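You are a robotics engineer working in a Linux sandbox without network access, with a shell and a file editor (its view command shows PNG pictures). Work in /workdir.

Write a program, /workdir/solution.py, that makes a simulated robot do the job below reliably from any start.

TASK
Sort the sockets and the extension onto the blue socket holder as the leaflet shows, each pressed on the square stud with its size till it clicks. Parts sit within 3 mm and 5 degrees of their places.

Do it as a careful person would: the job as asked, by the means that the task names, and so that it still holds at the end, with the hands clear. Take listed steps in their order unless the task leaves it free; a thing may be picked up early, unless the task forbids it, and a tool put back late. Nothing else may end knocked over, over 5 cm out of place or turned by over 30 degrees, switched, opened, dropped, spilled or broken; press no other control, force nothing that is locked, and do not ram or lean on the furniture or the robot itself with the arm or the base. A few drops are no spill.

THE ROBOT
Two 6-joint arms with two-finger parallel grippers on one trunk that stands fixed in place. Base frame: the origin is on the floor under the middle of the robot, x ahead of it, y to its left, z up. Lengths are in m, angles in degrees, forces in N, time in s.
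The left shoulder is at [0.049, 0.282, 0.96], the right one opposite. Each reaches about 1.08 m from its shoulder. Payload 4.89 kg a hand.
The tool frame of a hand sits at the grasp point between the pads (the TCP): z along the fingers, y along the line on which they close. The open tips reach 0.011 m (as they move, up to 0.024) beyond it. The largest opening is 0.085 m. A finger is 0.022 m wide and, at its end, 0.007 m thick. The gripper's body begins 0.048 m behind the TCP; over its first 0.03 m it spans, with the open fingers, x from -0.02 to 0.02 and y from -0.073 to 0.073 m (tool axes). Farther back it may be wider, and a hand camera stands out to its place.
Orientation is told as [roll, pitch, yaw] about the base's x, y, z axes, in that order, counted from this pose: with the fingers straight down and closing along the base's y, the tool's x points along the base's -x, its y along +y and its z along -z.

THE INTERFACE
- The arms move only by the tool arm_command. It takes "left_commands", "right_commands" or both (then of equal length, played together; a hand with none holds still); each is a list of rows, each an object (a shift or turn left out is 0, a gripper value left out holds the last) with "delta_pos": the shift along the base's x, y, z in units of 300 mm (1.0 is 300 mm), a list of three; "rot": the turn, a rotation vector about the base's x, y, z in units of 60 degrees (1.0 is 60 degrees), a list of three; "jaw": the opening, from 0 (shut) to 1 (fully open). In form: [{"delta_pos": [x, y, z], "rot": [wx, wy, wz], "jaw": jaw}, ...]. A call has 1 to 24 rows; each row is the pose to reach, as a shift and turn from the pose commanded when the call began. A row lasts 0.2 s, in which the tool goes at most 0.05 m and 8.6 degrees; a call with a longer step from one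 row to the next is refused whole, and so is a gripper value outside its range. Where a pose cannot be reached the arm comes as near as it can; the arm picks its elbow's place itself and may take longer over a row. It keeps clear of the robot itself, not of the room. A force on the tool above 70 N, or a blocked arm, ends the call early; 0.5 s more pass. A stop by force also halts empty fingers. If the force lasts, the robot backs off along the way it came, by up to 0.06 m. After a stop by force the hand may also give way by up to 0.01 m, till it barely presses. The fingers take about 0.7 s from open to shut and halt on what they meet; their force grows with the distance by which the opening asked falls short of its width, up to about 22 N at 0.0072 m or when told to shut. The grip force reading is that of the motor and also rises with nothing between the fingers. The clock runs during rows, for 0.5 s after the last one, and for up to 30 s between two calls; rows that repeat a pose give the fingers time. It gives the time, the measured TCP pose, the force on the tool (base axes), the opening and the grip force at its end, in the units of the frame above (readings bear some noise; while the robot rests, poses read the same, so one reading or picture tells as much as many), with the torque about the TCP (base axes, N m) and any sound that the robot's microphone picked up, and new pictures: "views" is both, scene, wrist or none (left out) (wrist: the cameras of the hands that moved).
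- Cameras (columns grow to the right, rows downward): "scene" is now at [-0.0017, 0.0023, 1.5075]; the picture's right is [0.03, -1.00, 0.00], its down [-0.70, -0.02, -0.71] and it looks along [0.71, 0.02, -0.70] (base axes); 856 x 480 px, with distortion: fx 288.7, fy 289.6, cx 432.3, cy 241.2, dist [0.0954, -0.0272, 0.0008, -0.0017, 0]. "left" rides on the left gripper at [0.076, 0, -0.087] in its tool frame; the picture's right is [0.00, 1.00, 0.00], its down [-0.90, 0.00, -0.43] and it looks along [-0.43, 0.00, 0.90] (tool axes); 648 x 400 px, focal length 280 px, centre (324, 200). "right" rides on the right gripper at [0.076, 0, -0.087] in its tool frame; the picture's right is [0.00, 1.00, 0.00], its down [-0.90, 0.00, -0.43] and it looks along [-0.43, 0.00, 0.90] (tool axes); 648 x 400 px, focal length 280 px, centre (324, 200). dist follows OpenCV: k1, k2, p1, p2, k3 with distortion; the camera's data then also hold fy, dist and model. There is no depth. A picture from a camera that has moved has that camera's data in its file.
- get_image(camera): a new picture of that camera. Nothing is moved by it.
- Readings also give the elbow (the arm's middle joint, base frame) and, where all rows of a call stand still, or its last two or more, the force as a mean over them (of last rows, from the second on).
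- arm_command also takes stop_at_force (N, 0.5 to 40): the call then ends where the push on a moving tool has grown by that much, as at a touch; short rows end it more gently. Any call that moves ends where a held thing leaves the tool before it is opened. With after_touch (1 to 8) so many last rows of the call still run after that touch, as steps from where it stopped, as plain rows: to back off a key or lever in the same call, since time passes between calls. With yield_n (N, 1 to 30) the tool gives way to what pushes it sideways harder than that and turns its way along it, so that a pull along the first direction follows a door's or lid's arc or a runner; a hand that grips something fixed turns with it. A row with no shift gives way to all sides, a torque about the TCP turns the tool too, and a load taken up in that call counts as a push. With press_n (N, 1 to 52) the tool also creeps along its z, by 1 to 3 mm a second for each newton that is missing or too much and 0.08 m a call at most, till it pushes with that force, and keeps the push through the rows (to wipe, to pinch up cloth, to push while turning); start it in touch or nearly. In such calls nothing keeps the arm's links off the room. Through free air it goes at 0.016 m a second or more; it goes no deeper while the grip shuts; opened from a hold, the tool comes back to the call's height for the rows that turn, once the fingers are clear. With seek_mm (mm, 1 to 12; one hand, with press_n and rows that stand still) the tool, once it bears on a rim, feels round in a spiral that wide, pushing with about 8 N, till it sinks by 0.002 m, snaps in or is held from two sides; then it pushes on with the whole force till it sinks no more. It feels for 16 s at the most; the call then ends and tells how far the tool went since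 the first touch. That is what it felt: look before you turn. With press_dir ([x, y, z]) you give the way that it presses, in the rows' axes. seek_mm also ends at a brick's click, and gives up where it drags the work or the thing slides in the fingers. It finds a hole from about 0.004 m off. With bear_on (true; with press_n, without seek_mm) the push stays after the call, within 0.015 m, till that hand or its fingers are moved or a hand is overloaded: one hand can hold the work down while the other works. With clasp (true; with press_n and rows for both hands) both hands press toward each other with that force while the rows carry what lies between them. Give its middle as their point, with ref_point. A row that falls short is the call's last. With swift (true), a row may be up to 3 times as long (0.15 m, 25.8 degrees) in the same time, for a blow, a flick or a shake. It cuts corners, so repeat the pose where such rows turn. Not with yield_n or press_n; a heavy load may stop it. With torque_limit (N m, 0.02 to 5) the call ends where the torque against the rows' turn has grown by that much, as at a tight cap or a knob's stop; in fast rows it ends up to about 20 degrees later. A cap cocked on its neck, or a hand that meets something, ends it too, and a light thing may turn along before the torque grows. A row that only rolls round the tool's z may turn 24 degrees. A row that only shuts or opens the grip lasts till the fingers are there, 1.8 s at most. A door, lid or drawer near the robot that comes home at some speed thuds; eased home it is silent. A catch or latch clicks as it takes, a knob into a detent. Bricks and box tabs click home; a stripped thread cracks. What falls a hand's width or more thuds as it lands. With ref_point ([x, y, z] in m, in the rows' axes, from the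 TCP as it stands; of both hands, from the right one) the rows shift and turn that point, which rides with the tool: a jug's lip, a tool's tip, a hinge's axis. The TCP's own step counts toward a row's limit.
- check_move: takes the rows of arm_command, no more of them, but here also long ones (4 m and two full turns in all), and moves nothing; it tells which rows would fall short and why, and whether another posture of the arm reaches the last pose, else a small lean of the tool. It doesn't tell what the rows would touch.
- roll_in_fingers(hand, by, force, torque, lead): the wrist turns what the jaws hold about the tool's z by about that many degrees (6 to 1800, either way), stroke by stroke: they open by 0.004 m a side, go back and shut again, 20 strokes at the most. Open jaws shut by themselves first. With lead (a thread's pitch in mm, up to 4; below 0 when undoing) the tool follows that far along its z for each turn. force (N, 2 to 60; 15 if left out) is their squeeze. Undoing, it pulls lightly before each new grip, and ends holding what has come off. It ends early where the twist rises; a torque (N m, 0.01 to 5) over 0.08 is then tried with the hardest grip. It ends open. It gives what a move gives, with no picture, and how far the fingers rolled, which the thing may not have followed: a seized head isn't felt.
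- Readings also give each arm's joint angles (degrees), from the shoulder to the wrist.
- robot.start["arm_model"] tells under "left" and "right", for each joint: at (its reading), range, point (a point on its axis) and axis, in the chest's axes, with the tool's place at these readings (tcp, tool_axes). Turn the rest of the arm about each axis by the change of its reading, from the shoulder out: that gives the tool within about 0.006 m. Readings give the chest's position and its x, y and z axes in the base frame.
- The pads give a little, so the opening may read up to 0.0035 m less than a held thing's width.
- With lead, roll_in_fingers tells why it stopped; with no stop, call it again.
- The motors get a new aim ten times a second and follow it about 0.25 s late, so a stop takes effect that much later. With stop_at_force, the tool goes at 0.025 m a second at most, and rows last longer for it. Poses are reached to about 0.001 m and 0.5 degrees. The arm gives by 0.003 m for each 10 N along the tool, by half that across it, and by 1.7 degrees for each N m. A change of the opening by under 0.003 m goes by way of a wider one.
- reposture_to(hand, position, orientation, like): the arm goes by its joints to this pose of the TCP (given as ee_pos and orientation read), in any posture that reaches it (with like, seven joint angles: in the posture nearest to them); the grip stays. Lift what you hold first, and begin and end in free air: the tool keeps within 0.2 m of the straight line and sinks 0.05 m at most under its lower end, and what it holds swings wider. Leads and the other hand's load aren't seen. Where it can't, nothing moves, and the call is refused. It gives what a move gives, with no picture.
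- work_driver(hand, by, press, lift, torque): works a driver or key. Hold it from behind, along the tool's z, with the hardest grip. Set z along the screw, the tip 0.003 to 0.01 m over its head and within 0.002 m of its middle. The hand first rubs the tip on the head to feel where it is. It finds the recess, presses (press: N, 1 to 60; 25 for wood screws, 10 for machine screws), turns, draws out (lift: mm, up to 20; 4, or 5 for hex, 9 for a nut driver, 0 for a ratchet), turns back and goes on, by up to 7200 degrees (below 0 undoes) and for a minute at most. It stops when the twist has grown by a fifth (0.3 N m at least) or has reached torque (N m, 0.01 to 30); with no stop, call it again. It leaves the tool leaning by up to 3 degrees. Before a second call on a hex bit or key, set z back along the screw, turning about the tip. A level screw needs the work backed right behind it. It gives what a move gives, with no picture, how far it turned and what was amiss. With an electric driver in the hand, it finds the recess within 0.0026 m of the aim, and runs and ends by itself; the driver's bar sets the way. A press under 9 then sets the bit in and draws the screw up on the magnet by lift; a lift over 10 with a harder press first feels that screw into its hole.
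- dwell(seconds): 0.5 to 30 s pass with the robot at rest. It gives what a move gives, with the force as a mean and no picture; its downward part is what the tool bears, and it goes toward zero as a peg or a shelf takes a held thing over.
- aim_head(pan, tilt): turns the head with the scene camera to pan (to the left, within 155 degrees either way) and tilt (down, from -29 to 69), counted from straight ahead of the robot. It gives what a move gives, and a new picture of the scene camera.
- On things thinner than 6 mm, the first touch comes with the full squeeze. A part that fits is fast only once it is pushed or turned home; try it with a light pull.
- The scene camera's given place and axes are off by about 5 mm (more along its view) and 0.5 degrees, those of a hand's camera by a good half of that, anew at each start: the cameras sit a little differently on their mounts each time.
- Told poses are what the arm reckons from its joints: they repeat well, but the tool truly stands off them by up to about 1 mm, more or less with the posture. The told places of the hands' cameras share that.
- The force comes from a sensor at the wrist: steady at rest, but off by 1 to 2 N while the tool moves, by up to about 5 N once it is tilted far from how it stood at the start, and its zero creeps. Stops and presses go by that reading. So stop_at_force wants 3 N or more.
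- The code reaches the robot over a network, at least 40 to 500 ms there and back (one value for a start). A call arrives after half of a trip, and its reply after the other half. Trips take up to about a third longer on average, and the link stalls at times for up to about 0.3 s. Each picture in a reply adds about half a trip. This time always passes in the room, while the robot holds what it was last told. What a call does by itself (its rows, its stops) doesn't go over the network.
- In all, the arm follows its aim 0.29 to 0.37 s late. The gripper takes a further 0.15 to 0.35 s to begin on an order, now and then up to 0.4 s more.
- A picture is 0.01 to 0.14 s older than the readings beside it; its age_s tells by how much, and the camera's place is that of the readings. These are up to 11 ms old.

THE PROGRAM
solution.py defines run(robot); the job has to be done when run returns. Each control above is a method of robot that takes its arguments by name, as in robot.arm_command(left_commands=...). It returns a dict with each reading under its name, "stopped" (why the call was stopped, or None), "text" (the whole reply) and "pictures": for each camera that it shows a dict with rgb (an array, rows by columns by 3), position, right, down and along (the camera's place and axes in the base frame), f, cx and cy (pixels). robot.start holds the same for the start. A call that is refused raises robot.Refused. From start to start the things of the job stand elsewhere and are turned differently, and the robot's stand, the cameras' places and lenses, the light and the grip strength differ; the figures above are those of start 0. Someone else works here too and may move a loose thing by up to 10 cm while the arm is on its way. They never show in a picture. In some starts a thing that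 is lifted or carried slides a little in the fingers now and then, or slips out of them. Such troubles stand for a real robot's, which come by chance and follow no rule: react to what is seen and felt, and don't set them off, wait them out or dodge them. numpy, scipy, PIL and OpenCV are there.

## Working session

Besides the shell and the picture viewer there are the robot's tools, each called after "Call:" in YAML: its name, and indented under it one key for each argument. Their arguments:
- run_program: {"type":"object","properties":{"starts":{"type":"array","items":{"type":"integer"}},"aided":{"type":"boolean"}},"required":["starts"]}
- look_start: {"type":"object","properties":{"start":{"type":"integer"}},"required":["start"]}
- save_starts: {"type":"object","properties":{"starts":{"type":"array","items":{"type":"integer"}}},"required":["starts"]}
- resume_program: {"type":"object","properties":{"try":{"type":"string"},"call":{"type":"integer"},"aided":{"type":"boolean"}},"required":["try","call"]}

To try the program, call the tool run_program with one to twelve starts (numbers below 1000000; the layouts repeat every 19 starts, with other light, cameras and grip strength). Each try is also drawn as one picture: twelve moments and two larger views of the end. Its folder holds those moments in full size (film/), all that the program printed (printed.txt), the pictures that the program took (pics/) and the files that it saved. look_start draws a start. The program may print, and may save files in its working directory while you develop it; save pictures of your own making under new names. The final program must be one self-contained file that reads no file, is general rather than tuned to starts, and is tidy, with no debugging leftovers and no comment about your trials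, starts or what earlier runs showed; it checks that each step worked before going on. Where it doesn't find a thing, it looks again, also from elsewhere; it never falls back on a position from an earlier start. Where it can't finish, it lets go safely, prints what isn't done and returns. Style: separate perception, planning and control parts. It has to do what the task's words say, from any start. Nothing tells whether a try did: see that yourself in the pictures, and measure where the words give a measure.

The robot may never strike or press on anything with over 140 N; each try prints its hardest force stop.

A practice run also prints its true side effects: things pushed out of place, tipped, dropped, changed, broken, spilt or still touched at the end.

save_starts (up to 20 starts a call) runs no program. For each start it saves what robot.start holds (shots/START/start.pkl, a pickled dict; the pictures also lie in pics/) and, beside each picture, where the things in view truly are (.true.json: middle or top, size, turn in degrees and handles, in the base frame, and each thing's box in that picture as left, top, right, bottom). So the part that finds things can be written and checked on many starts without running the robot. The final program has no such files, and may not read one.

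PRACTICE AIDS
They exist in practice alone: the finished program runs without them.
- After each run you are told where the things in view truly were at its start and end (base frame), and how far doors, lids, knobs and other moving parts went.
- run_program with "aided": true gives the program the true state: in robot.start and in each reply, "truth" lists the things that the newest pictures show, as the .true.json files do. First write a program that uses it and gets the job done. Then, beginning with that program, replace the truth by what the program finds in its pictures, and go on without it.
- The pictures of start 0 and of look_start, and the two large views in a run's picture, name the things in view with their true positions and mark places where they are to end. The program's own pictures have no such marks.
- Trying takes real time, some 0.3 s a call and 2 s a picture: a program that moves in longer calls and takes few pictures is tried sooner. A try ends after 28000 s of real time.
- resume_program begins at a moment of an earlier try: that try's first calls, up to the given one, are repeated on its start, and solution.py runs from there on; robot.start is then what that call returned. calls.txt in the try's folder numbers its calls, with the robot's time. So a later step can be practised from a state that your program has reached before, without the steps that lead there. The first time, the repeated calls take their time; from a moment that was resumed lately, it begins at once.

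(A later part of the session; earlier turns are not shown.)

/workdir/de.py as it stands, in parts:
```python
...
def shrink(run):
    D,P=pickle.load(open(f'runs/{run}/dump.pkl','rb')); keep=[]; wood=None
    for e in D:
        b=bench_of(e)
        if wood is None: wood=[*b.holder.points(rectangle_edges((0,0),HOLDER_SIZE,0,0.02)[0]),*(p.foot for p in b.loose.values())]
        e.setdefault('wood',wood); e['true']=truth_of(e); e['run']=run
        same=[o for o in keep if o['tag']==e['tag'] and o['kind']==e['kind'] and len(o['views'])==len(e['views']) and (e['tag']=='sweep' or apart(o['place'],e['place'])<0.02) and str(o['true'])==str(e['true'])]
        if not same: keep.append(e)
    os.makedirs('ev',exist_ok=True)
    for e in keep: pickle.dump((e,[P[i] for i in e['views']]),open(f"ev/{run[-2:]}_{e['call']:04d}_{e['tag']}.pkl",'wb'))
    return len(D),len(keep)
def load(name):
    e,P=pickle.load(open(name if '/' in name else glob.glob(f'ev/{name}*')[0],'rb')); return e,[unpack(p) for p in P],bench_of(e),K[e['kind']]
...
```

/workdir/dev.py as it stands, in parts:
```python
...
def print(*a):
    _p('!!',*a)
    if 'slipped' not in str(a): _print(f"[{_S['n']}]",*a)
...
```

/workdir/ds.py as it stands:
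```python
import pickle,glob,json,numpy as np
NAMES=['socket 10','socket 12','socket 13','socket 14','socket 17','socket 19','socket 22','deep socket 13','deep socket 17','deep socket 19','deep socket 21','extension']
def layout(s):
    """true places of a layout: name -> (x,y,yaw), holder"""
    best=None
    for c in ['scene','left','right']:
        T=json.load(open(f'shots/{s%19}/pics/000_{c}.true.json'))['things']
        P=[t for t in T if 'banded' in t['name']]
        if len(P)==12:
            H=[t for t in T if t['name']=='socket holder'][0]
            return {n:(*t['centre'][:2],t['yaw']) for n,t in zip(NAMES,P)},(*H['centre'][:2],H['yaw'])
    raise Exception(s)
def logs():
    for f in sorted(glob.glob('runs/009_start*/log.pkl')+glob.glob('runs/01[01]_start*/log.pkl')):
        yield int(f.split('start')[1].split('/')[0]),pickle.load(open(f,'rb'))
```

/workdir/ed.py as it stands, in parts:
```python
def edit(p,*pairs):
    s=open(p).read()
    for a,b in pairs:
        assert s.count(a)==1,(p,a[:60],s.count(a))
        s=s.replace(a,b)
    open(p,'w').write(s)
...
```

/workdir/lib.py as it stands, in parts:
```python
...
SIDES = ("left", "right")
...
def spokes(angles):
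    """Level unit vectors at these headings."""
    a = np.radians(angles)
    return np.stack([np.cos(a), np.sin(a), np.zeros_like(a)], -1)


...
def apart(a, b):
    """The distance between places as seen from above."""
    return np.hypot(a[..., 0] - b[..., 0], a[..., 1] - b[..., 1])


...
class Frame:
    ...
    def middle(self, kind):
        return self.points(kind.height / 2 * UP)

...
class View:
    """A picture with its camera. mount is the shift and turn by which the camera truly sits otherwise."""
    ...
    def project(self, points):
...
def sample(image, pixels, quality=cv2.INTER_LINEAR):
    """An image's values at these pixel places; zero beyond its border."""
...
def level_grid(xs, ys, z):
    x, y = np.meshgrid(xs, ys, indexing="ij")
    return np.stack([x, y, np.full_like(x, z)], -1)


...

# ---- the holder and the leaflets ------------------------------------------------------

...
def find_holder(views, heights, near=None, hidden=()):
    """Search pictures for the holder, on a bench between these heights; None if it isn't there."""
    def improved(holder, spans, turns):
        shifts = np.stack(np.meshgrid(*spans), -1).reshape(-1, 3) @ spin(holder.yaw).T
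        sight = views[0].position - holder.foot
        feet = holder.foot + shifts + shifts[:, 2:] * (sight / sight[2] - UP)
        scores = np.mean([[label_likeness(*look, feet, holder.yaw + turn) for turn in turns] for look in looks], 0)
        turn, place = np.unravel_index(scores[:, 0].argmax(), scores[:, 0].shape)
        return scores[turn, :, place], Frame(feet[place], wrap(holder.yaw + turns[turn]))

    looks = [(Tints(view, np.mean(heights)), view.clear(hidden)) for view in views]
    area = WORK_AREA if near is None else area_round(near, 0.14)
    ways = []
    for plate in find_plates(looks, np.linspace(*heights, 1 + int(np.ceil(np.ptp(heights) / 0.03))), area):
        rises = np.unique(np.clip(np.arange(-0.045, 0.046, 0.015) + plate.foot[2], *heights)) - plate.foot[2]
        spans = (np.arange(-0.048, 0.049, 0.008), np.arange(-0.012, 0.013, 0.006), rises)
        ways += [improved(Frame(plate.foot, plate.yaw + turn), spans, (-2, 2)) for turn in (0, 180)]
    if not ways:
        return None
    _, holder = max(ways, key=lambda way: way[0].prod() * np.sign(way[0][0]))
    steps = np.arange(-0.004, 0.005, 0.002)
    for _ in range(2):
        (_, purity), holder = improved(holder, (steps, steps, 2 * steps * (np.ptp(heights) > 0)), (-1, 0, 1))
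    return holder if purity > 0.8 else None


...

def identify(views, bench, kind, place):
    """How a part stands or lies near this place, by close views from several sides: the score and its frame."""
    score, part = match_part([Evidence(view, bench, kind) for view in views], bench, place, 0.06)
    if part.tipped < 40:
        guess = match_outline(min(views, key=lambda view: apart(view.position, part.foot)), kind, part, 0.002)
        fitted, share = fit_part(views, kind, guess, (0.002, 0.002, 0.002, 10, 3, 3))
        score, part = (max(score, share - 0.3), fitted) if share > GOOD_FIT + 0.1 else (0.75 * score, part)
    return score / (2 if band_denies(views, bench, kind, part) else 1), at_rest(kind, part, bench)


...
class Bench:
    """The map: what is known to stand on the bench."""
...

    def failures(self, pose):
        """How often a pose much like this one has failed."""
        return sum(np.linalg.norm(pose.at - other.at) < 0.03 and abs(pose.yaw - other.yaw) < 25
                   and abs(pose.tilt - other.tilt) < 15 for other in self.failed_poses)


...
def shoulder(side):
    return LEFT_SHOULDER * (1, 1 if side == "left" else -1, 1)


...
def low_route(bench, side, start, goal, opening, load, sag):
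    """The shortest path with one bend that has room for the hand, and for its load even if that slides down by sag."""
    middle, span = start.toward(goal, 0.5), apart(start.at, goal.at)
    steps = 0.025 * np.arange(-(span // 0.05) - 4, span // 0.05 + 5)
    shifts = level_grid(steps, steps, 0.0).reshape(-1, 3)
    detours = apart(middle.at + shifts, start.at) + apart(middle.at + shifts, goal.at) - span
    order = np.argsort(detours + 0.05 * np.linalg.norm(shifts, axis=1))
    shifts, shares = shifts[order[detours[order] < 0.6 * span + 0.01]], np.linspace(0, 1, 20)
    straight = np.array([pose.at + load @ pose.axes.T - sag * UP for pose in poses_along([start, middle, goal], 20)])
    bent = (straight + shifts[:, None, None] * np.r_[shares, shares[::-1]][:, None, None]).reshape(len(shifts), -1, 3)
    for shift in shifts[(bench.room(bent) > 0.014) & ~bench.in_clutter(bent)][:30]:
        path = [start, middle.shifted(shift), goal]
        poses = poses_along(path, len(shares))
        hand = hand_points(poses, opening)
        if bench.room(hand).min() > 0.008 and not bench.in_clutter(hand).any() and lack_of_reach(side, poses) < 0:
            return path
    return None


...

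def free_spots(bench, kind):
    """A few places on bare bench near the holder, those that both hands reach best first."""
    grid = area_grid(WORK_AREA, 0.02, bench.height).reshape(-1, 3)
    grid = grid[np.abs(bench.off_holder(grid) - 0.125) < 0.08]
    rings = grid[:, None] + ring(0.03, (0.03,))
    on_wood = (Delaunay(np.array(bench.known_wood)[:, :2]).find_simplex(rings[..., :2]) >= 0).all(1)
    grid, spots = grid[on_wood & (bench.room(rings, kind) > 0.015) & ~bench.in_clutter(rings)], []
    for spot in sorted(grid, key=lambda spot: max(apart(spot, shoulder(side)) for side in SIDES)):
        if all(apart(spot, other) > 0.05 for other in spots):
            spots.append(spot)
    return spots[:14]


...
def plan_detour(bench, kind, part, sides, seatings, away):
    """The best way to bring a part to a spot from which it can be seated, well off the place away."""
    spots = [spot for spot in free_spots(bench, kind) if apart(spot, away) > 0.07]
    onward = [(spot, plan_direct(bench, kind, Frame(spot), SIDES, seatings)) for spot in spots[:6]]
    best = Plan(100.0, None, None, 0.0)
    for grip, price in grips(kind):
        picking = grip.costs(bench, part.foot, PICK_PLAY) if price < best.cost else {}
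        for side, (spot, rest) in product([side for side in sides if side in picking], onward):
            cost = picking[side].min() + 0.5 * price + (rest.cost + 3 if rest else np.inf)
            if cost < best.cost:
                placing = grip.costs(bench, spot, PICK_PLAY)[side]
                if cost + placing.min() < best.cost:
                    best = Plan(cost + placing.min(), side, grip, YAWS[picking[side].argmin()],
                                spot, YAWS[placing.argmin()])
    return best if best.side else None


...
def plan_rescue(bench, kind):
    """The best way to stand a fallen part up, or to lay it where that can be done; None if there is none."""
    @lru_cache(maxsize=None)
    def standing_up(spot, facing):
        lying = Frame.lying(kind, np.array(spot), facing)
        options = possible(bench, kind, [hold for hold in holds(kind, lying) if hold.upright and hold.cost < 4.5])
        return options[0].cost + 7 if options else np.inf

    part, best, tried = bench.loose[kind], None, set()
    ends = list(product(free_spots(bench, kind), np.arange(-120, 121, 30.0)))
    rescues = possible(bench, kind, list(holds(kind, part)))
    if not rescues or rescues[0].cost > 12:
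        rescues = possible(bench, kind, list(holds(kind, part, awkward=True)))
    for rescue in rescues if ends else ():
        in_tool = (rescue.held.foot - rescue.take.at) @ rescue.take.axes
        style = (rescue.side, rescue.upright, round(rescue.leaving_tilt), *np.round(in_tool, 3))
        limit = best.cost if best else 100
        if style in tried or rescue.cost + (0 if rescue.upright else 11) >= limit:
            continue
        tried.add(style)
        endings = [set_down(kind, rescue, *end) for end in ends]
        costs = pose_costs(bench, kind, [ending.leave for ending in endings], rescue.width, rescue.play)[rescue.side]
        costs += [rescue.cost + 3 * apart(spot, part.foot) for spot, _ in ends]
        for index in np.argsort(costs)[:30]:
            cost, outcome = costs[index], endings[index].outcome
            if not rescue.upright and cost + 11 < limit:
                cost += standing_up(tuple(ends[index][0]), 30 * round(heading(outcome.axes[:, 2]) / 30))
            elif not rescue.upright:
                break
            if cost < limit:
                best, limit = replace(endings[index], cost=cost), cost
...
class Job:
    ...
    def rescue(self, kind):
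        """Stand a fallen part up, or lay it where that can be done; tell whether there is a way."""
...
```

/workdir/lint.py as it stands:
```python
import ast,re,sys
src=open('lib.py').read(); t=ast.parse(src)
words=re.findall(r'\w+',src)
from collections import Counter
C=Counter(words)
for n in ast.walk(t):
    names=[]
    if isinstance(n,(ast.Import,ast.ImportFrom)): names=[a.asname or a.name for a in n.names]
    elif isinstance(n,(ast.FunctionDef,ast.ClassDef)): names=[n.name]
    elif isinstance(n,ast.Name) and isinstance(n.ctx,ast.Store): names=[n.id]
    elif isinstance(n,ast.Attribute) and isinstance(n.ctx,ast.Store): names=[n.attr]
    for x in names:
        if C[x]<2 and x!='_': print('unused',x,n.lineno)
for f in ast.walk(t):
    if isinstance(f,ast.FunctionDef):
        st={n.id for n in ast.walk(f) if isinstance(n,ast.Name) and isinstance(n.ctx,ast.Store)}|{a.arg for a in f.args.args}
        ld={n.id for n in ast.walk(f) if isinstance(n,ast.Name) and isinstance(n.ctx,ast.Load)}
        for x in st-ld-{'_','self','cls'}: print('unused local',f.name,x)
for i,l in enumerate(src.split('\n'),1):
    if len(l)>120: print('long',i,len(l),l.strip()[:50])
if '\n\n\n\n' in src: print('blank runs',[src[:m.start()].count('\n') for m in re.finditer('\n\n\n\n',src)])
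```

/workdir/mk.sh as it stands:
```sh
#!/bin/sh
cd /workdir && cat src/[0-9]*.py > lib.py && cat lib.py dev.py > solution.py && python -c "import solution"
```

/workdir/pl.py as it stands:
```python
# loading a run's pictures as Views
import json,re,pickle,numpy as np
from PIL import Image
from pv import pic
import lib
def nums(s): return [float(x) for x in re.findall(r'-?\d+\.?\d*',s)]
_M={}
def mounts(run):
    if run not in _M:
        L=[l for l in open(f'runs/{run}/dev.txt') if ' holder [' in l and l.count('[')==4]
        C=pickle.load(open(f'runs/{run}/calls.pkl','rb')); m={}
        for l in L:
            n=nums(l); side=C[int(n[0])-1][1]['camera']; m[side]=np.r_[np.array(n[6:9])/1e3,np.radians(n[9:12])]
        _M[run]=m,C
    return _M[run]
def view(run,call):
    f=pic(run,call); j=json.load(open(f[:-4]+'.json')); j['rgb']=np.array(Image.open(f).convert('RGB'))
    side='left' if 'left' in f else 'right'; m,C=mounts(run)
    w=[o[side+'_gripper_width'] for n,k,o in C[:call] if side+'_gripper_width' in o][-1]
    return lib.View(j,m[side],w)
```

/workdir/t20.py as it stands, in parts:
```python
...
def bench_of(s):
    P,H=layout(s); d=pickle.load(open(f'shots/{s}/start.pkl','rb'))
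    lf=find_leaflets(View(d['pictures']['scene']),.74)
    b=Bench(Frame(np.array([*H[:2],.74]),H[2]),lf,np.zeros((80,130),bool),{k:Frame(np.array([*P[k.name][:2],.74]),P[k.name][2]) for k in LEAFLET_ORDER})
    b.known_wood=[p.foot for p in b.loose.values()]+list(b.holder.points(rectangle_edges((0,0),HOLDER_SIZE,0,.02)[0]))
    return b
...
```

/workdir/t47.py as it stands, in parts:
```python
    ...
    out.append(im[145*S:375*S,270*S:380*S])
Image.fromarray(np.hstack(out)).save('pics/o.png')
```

View /workdir/pics/m.png

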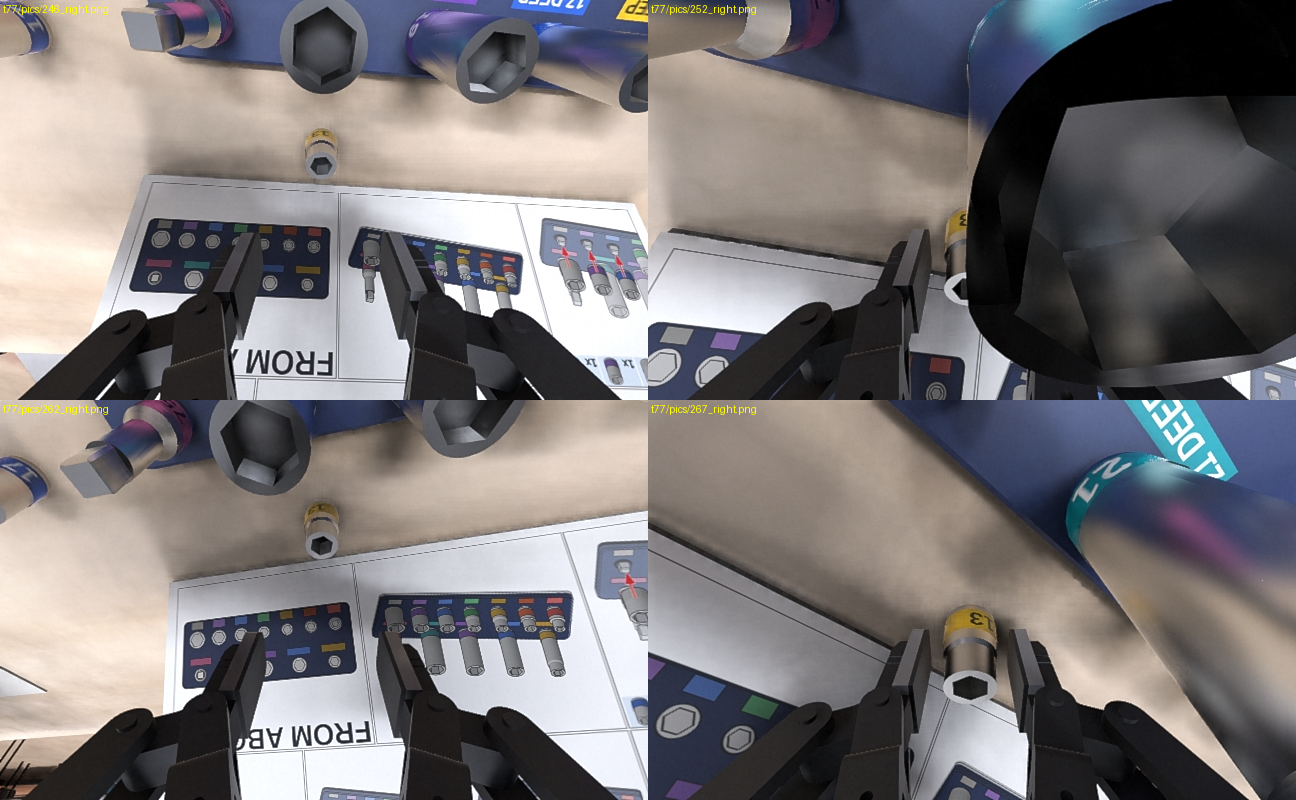

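```bash
cd /workdir && python - <<'E'
import pickle,numpy as np
np.set_printoptions(precision=1,suppress=True,linewidth=200)
C=pickle.load(open('runs/022_start77/calls.pkl','rb'))
for c in (352,354,449,451,505,507,374,401,471):
    n,k,o=C[c-1]; key=[x for x in k if 'commands' in x][0]; s=key.split('_')[0]
    print(c,o['time'],o['stopped'] and o['stopped'][:22],o[s+'_ee_pos'],o[s+'_orientation'],o[s+'_wrist_force'],o[s+'_gripper_width'],o[s+'_grasp_force'])
    if c in (354,451,507):
        print('   ',' '.join(str((np.r_[np.array(r['delta_pos'])*300,r['rot'][2]*60]).round().astype(int)).replace('  ',' ') for r in k[key]))
E
```

```text
352 752.3 None [0.6888, 0.0093, 0.7708] [0.0, -10.0, -0.2] [-0.2, -0.1, 0.7] 0.0281 21.0
354 757.3 stopped in row 19 (rig [0.7808, -0.1186, 0.8325] [0.0, -10.0, 90.3] [0.2, 0.2, 0.8] 0.0 17.6
    [ 0 0 10 0] [ 0 0 31 0] [ 0 0 51 0] [ 0 0 61 0] [ 4 -10 61  4] [ 12 -29 61 12] [ 20 -48 61 20] [ 28 -67 61 28] [ 36 -86 61 35] [ 44 -105  61  43] [ 48 -115  61  47] [ 52 -116  61  51] [ 60 -118  61  59] [ 68 -121  61  67] [ 76 -123  61  75] [ 84 -126  61  83] [ 92 -128  61  91] [ 96 -129  61  94] [ 96 -129  61  94]
449 1016.0 None [0.6875, 0.0097, 0.7707] [-0.3, -10.4, 5.2] [-0.4, 0.0, 0.4] 0.0277 20.3
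451 1020.9 stopped in row 19 (rig [0.7786, -0.1179, 0.833] [-0.2, -10.8, 88.0] [0.5, 0.2, 0.6] 0.0 16.0
    [ 0 0 10 0] [ 0 0 31 0] [ 0 0 51 0] [ 0 0 62 0] [ 4 -10 62  4] [ 12 -29 62 11] [ 20 -48 62 18] [ 28 -67 62 26] [ 36 -86 62 33] [ 44 -105  62  40] [ 49 -115  62  44] [ 53 -116  62  47] [ 61 -118  62  55] [ 69 -121  62  62] [ 77 -123  62  69] [ 85 -126  62  77] [ 93 -128  62  84] [ 97 -129  62  88] [ 97 -129  62  88]
505 1171.8 None [0.6885, 0.0099, 0.7709] [-0.4, -10.0, -0.1] [0.2, -0.8, 0.7] 0.0277 20.9
507 1176.8 None [0.7841, -0.1192, 0.8325] [-0.3, -9.8, 90.7] [-0.1, 0.5, -0.8] 0.0277 20.6
    [ 0 0 10 0] [ 0 0 31 0] [ 0 0 51 0] [ 0 0 61 0] [ 4 -10 61  4] [ 12 -29 61 11] [ 20 -48 61 19] [ 28 -67 61 26] [ 36 -86 61 34] [ 44 -105  61  42] [ 48 -115  61  45] [ 52 -116  61  49] [ 60 -118  61  57] [ 68 -121  61  64] [ 76 -123  61  72] [ 84 -126  61  79] [ 92 -128  61  87] [ 96 -129  61  91] [ 96 -129  61  91]
374 811.5 stopped in row 17 (rig [0.6981, -0.0484, 0.8424] [0.0, 16.1, -50.0] [-0.1, 0.3, 0.8] 0.0 15.8
401 883.7 stopped in row 16 (lef [0.6643, -0.0057, 0.8147] [-0.4, -4.2, -10.0] [-0.5, -0.7, 0.6] 0.0 15.6
471 1074.0 None [0.6898, 0.0104, 0.8221] [-0.4, -0.1, -30.1] [0.0, -0.2, 0.5] 0.0 14.3
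```

```bash
cd /workdir && cat t37.py; python t37.py 019 020 021 022
```

```text
import pickle,re,sys,glob,numpy as np
from lib import *
K={k.name:k for k in LEAFLET_ORDER}
num=lambda s:[float(x) for x in re.findall(r'-?\d+\.?\d*',s)]
out=[]
for run in sorted(sum([glob.glob(f'runs/{p}_*') for p in sys.argv[1:]],[])):
    L=open(run+'/dev.txt').read().split('\n'); C=pickle.load(open(run+'/calls.pkl','rb')); hold=None; resc=False
    for i,l in enumerate(L):
        if '    holder' in l: h=num(l.split('holder')[1]); hold=Bench(Frame(np.array(h[:3])/1e3,h[3]))
        if 'RESCUE' in l: resc=True
        if ' plan ' in l: resc=False
        m=re.match(r'\[(\d+)\] !! (.*): it slipped',l)
        if not m: continue
        c=int(m[1]); fault=any('FAULT' in x for x in L[i-3:i]); o=C[c-1-sum('FAULT' in x for x in L[:i])][2]
        side=[s for s in SIDES if o[s+'_gripper_width']<0.008][0]; p=np.array(o[side+'_ee_pos']); end=None
        for x in L[i+1:]:
            if 'IDENTIFY '+m[2] in x:
                v=num(x.split('->')[1])
                if len(v)>4 and 1.5>v[0]>0.36: end=v
            if ('RESCUE' in x or ' plan ' in x or 'PRESSTOP' in x or "isn't to be" in x): break
        out.append('%s %s%s%s z%d %s %s'%(run[-2:],m[2].replace('socket ','').replace('deep ','d').replace('extension','ext'),'f' if fault else '','R' if resc else '',p[2]*1e3-740,'H' if hold.off_holder(p)<0.01 else 'b','LOST' if not end else 'd%d t%d'%(np.hypot(end[1]-p[0]*1e3,end[2]-p[1]*1e3),end[4])))
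print(' | '.join(out))
56 d19 z167 H d4 t0 | 56 19 z141 H d84 t90 | 56 19R z141 b LOST | 57 ext z161 b d4 t0 | 57 19 z141 H d21 t91 | 58 17 z143 b d18 t0 | 60 d17 z163 b d4 t0 | 65 d19 z166 b d5 t0 | 52 d17 z100 H d111 t90 | 52 d17 z105 H d57 t0 | 52 d19 z114 b d73 t0 | 52 13 z69 b d58 t0 | 52 19 z91 b d64 t0 | 65 22 z84 b d55 t0 | 52 d21 z133 H d0 t0 | 52 ext z129 H d124 t96 | 52 12 z93 H d0 t28 | 52 22 z92 H d120 t90 | 56 13 z93 H d62 t90 | 56 13R z99 b d129 t90 | 57 d13 z131 b d38 t0 | 57 12 z92 H d18 t89 | 60 17 z91 H d39 t0 | 66 ext z130 H d85 t96 | 66 12 z93 H d67 t90 | 66 12 z92 H d61 t0 | 66 14 z93 H d3 t0 | 66 19 z92 b d127 t90 | 67 10 z93 b d40 t90 | 70 13 z93 b d40 t0 | 70 14 z92 b d27 t0 | 74 14 z68 H d10 t91 | 76 13 z139 H d45 t90 | 76 19 z91 b d99 t0 | 77 19 z92 H d48 t90 | 77 19R z102 b d91 t90 | 77 19R z74 b d18 t90 | 77 19 z93 H d51 t90 | 77 19R z82 b d10 t90 | 80 d13 z133 b d25 t0
```

```bash
cd /workdir && cat > t48.py <<'E'
import pickle,json,glob
from lib import *
from PIL import Image
out=[]
for s in range(19):
    st=pickle.load(open(f'shots/{s}/start.pkl','rb')); v=View(st['pictures']['scene'])
    T=json.load(open(glob.glob(f'shots/{s}/pics/*scene*.true.json')[0])); T=T if isinstance(T,list) else T['things']
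    g=level_grid(np.arange(1.1,0.2,-.005),np.arange(.6,-.6,-.005),.74)
    im=sample(v.rgb,v.project(g)).astype(np.uint8).copy()
    for x in (.4,.5,.6): cv2.line(im,(0,int((1.1-x)/.005)),(12,int((1.1-x)/.005)),(255,0,0))
    xs=[t['centre'][0] for t in T if 'banded' in t['name']]; r=int((1.1-min(xs))/.005); cv2.line(im,(20,r),(220,r),(0,255,0))
    cv2.putText(im,str(s),(2,12),0,.45,(255,255,0)); out.append(im)
out.append(0*im)
Image.fromarray(np.vstack([np.hstack(out[i:i+5]) for i in range(0,20,5)])).save('pics/o.png')
E
python t48.py
```

```text
(no output)
```

View /workdir/pics/o.png

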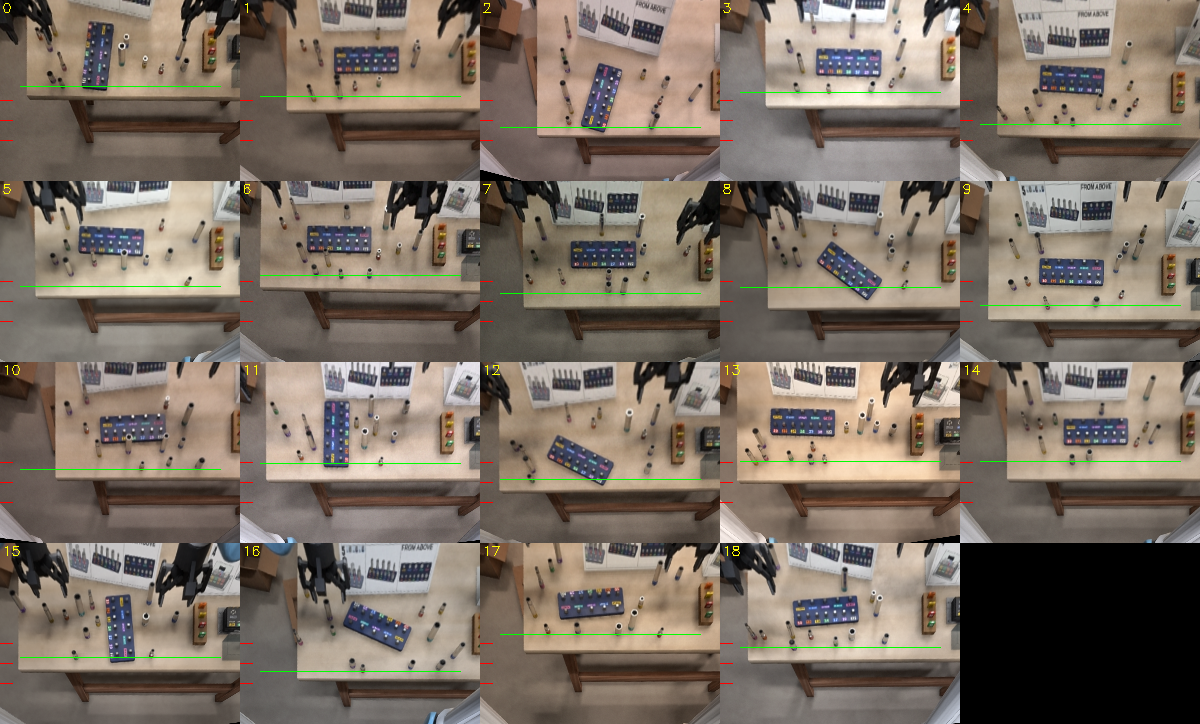

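```bash
cd /workdir && rm -rf src_v5 && cp -r src src_v5 && cp lib.py lib_v5.py && python - <<'E'
from ed import *
edit('src/40_plan.py',
('''    def failures(self, pose):''','''    def brink(self, places):
        """How near these places are to the bench's front edge: 1 at the foremost known wood, then less and less."""
        return np.exp((min(wood[0] for wood in self.known_wood) - places[..., 0]) / 0.06)

    def failures(self, pose):'''),
('''    order = np.argsort(detours + 0.05 * np.linalg.norm(shifts, axis=1))
    shifts, shares = shifts[order[detours[order] < 0.6 * span + 0.01]], np.linspace(0, 1, 20)
''','''    brinks = bench.brink(middle.at + shifts)
    allowed = (detours < 0.6 * span + 0.01) & (brinks < bench.brink(np.array([start.at, goal.at])).max() + 0.2)
    order = np.argsort(detours + 0.05 * np.linalg.norm(shifts, axis=1) + 0.05 * brinks)
    shifts, shares = shifts[order[allowed[order]]], np.linspace(0, 1, 20)
'''),
('''def free_spots(bench, kind):
    """A few places on bare bench near the holder, those that both hands reach best first."""''',
'''def free_spots(bench, kind, near=None):
    """A few places on bare bench round the holder: some close to near, then those that both hands reach best."""'''),
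('''    for spot in sorted(grid, key=lambda spot: max(apart(spot, shoulder(side)) for side in SIDES)):
        if all(apart(spot, other) > 0.05 for other in spots):
            spots.append(spot)
    return spots[:14]
''','''    stretch = np.maximum(*(apart(grid, shoulder(side)) for side in SIDES))
    for count, distance in ((14, stretch),) if near is None else ((4, apart(grid, near)), (16, stretch)):
        for spot in grid[np.argsort(distance + 0.1 * bench.brink(grid))]:
            if len(spots) < count and all(apart(spot, other) > 0.05 for other in spots):
                spots.append(spot)
    return spots
'''),
('''            cost = picking[side].min() + 0.5 * price + (rest.cost + 3 if rest else np.inf)
''','''            cost = picking[side].min() + 0.5 * price + 3 * bench.brink(spot) + (rest.cost + 2 if rest else np.inf)
'''),
('ends = list(product(free_spots(bench, kind), np.arange(-120, 121, 30.0)))','ends = list(product(free_spots(bench, kind, part.middle(kind)), np.arange(-120, 121, 30.0)))'),
('costs += [rescue.cost + 3 * apart(spot, part.foot) for spot, _ in ends]','costs += [rescue.cost + 8 * apart(spot, part.foot) + 3 * bench.brink(spot) for spot, _ in ends]'))
E
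./build.sh; python lint.py; cat > t49.py <<'E'
import sys,glob,time,lib_v5 as old
from pl import *
from multiprocessing import Pool
np.set_printoptions(precision=0,suppress=True,linewidth=220)
def one(f):
    run=f.split('/')[1]; L=open(f).read().split('\n'); D,_=pickle.load(open(f'runs/{run}/dump.pkl','rb')); out=[]
    for l in L:
        if 'IDENTIFY' in l: last=l
        if 'RESCUE' not in l: continue
        c=int(nums(last)[0]); d=[d for d in D if d['call']==c and d['tag']=='identify']
        if not d: continue
        d=d[0]; v=nums(last.split('->')[1]); row=[run[-2:],c,d['kind'].replace('socket ','')]
        for M in (old,lib):
            K={k.name:k for k in M.LEAFLET_ORDER}; F=M.Frame; k=K[d['kind']]
            b=M.Bench(F(*d['holder']),[F(*x) for x in d['leaflets']],d['clutter'],{K[n]:F(*x) for n,x in d['loose'].items()},[K[n] for n in d['seated']],known_wood=d['wood'])
            p=b.loose[k]=F(np.array(v[1:4])/1e3,0,v[4]*M.spokes(v[5]+90)); t=time.time(); r=M.plan_rescue(b,k); t=time.time()-t
            front=min(w[0] for w in d['wood'])
            row+=['|','%s %s c%.0f go %d in %d t%.0f'%(r.side[0],'up ' if r.upright else 'lay',r.cost,1e3*M.apart(r.outcome.middle(k),p.middle(k)),1e3*(r.outcome.middle(k)[0]-front),t) if r else None]
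        out.append(row)
    return out
for r in sum(Pool(2).map(one,sorted(glob.glob('runs/02[12]*/dev.txt'))),[]): print(*r)
E
timeout 560 python t49.py
```

```text
52 236 extension | r lay c18 go 42 in 211 t3 | r lay c18 go 17 in 251 t3
52 251 extension | r lay c17 go 1 in 211 t4 | r lay c17 go 1 in 211 t4
52 266 extension | r up  c13 go 85 in 271 t3 | r up  c13 go 58 in 271 t3
52 347 12 | l up  c6 go 110 in 131 t14 | l up  c7 go 110 in 131 t16
52 564 22 | r lay c12 go 109 in 131 t1 | r lay c13 go 109 in 131 t2
52 579 22 | r up  c5 go 0 in 131 t3 | r up  c5 go 0 in 131 t4
56 230 13 | r up  c9 go 76 in 132 t9 | r up  c10 go 19 in 192 t12
56 256 13 | r up  c8 go 40 in 72 t13 | r up  c10 go 99 in 132 t17
57 262 12 | l lay c37 go 198 in 124 t4 | l lay c39 go 198 in 124 t5
57 277 12 | l up  c8 go 4 in 124 t5 | l up  c9 go 52 in 164 t6
66 177 extension | l lay c16 go 94 in 52 t8 | r lay c18 go 218 in 172 t11
66 192 extension | l up  c12 go 59 in 52 t6 | l up  c13 go 1 in 52 t10
66 281 12 | l up  c9 go 38 in 112 t6 | l up  c10 go 1 in 152 t8
66 491 19 | l lay c11 go 47 in 112 t1 | l lay c11 go 47 in 112 t2
66 506 19 | l up  c5 go 1 in 112 t3 | l up  c5 go 1 in 112 t4
67 209 10 | r up  c9 go 45 in 187 t6 | r up  c9 go 8 in 227 t6
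74 295 14 | l lay c25 go 229 in 49 t5 | l lay c26 go 225 in 169 t6
74 310 14 | l up  c8 go 1 in 49 t5 | l up  c9 go 62 in 109 t9
76 261 13 | l lay c25 go 206 in 123 t16 | l lay c26 go 38 in 143 t22
76 276 13 | l up  c8 go 2 in 123 t5 | l up  c9 go 2 in 123 t6
77 369 19 | r up  c5 go 113 in 73 t1 | r up  c6 go 166 in 173 t1
77 395 19 | l up  c6 go 94 in 73 t2 | l up  c8 go 94 in 73 t4
77 409 19 | r lay c12 go 34 in 73 t1 | r lay c13 go 34 in 73 t1
77 425 19 | l up  c6 go 1 in 73 t1 | l up  c7 go 1 in 73 t2
77 466 19 | r up  c5 go 103 in 73 t1 | r up  c7 go 176 in 173 t1
77 480 19 | r up  c5 go 12 in 73 t2 | r up  c6 go 12 in 73 t3
```

```bash
cd /workdir && head -30 t20.py; timeout 500 python t20.py 2>&1 | tail -25; ./mk.sh
```

```text
from lib import *
from ds import *
import time,sys
np.set_printoptions(precision=2,suppress=True,linewidth=200)
def bench_of(s):
    P,H=layout(s); d=pickle.load(open(f'shots/{s}/start.pkl','rb'))
    lf=find_leaflets(View(d['pictures']['scene']),.74)
    b=Bench(Frame(np.array([*H[:2],.74]),H[2]),lf,np.zeros((80,130),bool),{k:Frame(np.array([*P[k.name][:2],.74]),P[k.name][2]) for k in LEAFLET_ORDER})
    b.known_wood=[p.foot for p in b.loose.values()]+list(b.holder.points(rectangle_edges((0,0),HOLDER_SIZE,0,.02)[0]))
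    return b
if __name__=='__main__':
  for s in range(19):
    b=bench_of(s); t0=time.time(); out=[]; n=len(free_spots(b,LEAFLET_ORDER[0]))
    for k in LEAFLET_ORDER:
        for i in range(3):
            p=plan_part(b,k)
            if p is None: out.append('NONE'); break
            out.append('%s%s%d:%.0f'%('>' if p.spot is not None else '',p.side[0],p.grip.tilt,p.cost))
            if p.spot is None: break
            b.loose[k]=Frame(p.spot,b.loose[k].yaw+p.spot_yaw-p.yaw)
        del b.loose[k]; b.seated.append(k)
    print(s,n,' '.join(out),round(time.time()-t0),flush=True)
0 11 l20:4 r20:4 l0:1 l0:1 l0:0 l30:6 l0:4 l10:4 l0:1 l10:5 l10:4 r0:8 25
1 3 l0:1 r10:3 r0:3 r0:2 r20:4 l0:0 l0:1 r10:5 r0:1 r0:2 >l0:7 r10:3 r20:4 13
2 14 l0:0 r0:0 l0:0 r0:0 l10:2 r0:0 l0:1 r0:1 l0:1 r0:1 l0:6 r0:8 24
3 11 l0:1 r0:2 r20:4 r30:5 l20:5 r0:1 l0:1 r0:1 l0:1 r10:3 >l0:8 r10:5 r20:4 14
4 9 l0:0 l0:1 l0:1 r0:1 l0:1 r0:1 l0:0 r0:1 l0:1 r0:1 r10:4 r20:4 5
5 14 l0:1 r20:4 l0:1 r0:1 r0:1 r10:4 l0:1 r0:2 l0:1 r0:2 l10:4 r20:4 6
6 7 l0:0 l30:5 l0:1 r20:4 l10:3 l0:1 l0:1 l10:3 l0:1 l0:1 l10:4 l30:8 13
7 13 l10:2 r0:1 l0:1 r0:1 r0:0 r0:1 l0:0 r0:1 l0:1 r0:1 r10:4 r20:4 5
8 14 l0:1 r0:1 l0:0 r0:0 l0:1 r0:1 l0:2 r0:0 l0:1 r0:1 l10:4 r20:4 4
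9 14 l0:0 r0:1 l0:1 r0:1 r0:0 l0:0 l0:0 r0:1 l10:3 r0:1 l10:4 r20:4 4
10 5 l0:0 r0:1 r0:1 r0:1 l20:4 r0:1 l0:1 r0:1 r0:1 r0:1 >l0:7 r10:3 r20:4 9
11 9 r0:0 r0:2 l0:0 l0:0 l0:1 l0:1 l0:1 l0:1 l0:1 l0:4 l0:7 >r0:13 l0:9 33
12 14 l0:0 r0:1 l0:0 r0:0 l0:0 r0:2 l0:1 l0:2 l0:1 r0:1 l10:4 r20:4 4
13 5 l0:0 l20:4 l0:1 l10:3 l0:1 l0:0 l0:0 l0:1 l0:1 r20:5 l10:4 r20:5 5
14 10 l0:1 r0:1 l10:3 r0:2 l20:4 r0:0 l0:1 r0:0 l0:1 r0:2 r10:4 r20:4 5
15 8 l0:1 r0:0 l0:0 l0:0 l0:0 l0:1 l0:1 l0:1 l0:1 r0:2 l10:3 r0:8 14
16 14 l0:0 r0:0 l0:0 r0:0 l0:0 r0:0 r0:0 r0:0 r0:1 r0:1 l10:5 l20:7 10
17 14 l0:2 r0:2 l30:5 l0:1 l0:1 r0:1 l10:3 r0:2 l10:5 r10:5 l10:5 l20:5 10
18 14 l0:0 l10:3 l20:4 r10:4 l0:2 l0:0 l0:0 r0:2 l0:1 r0:2 l10:4 r20:4 4
```

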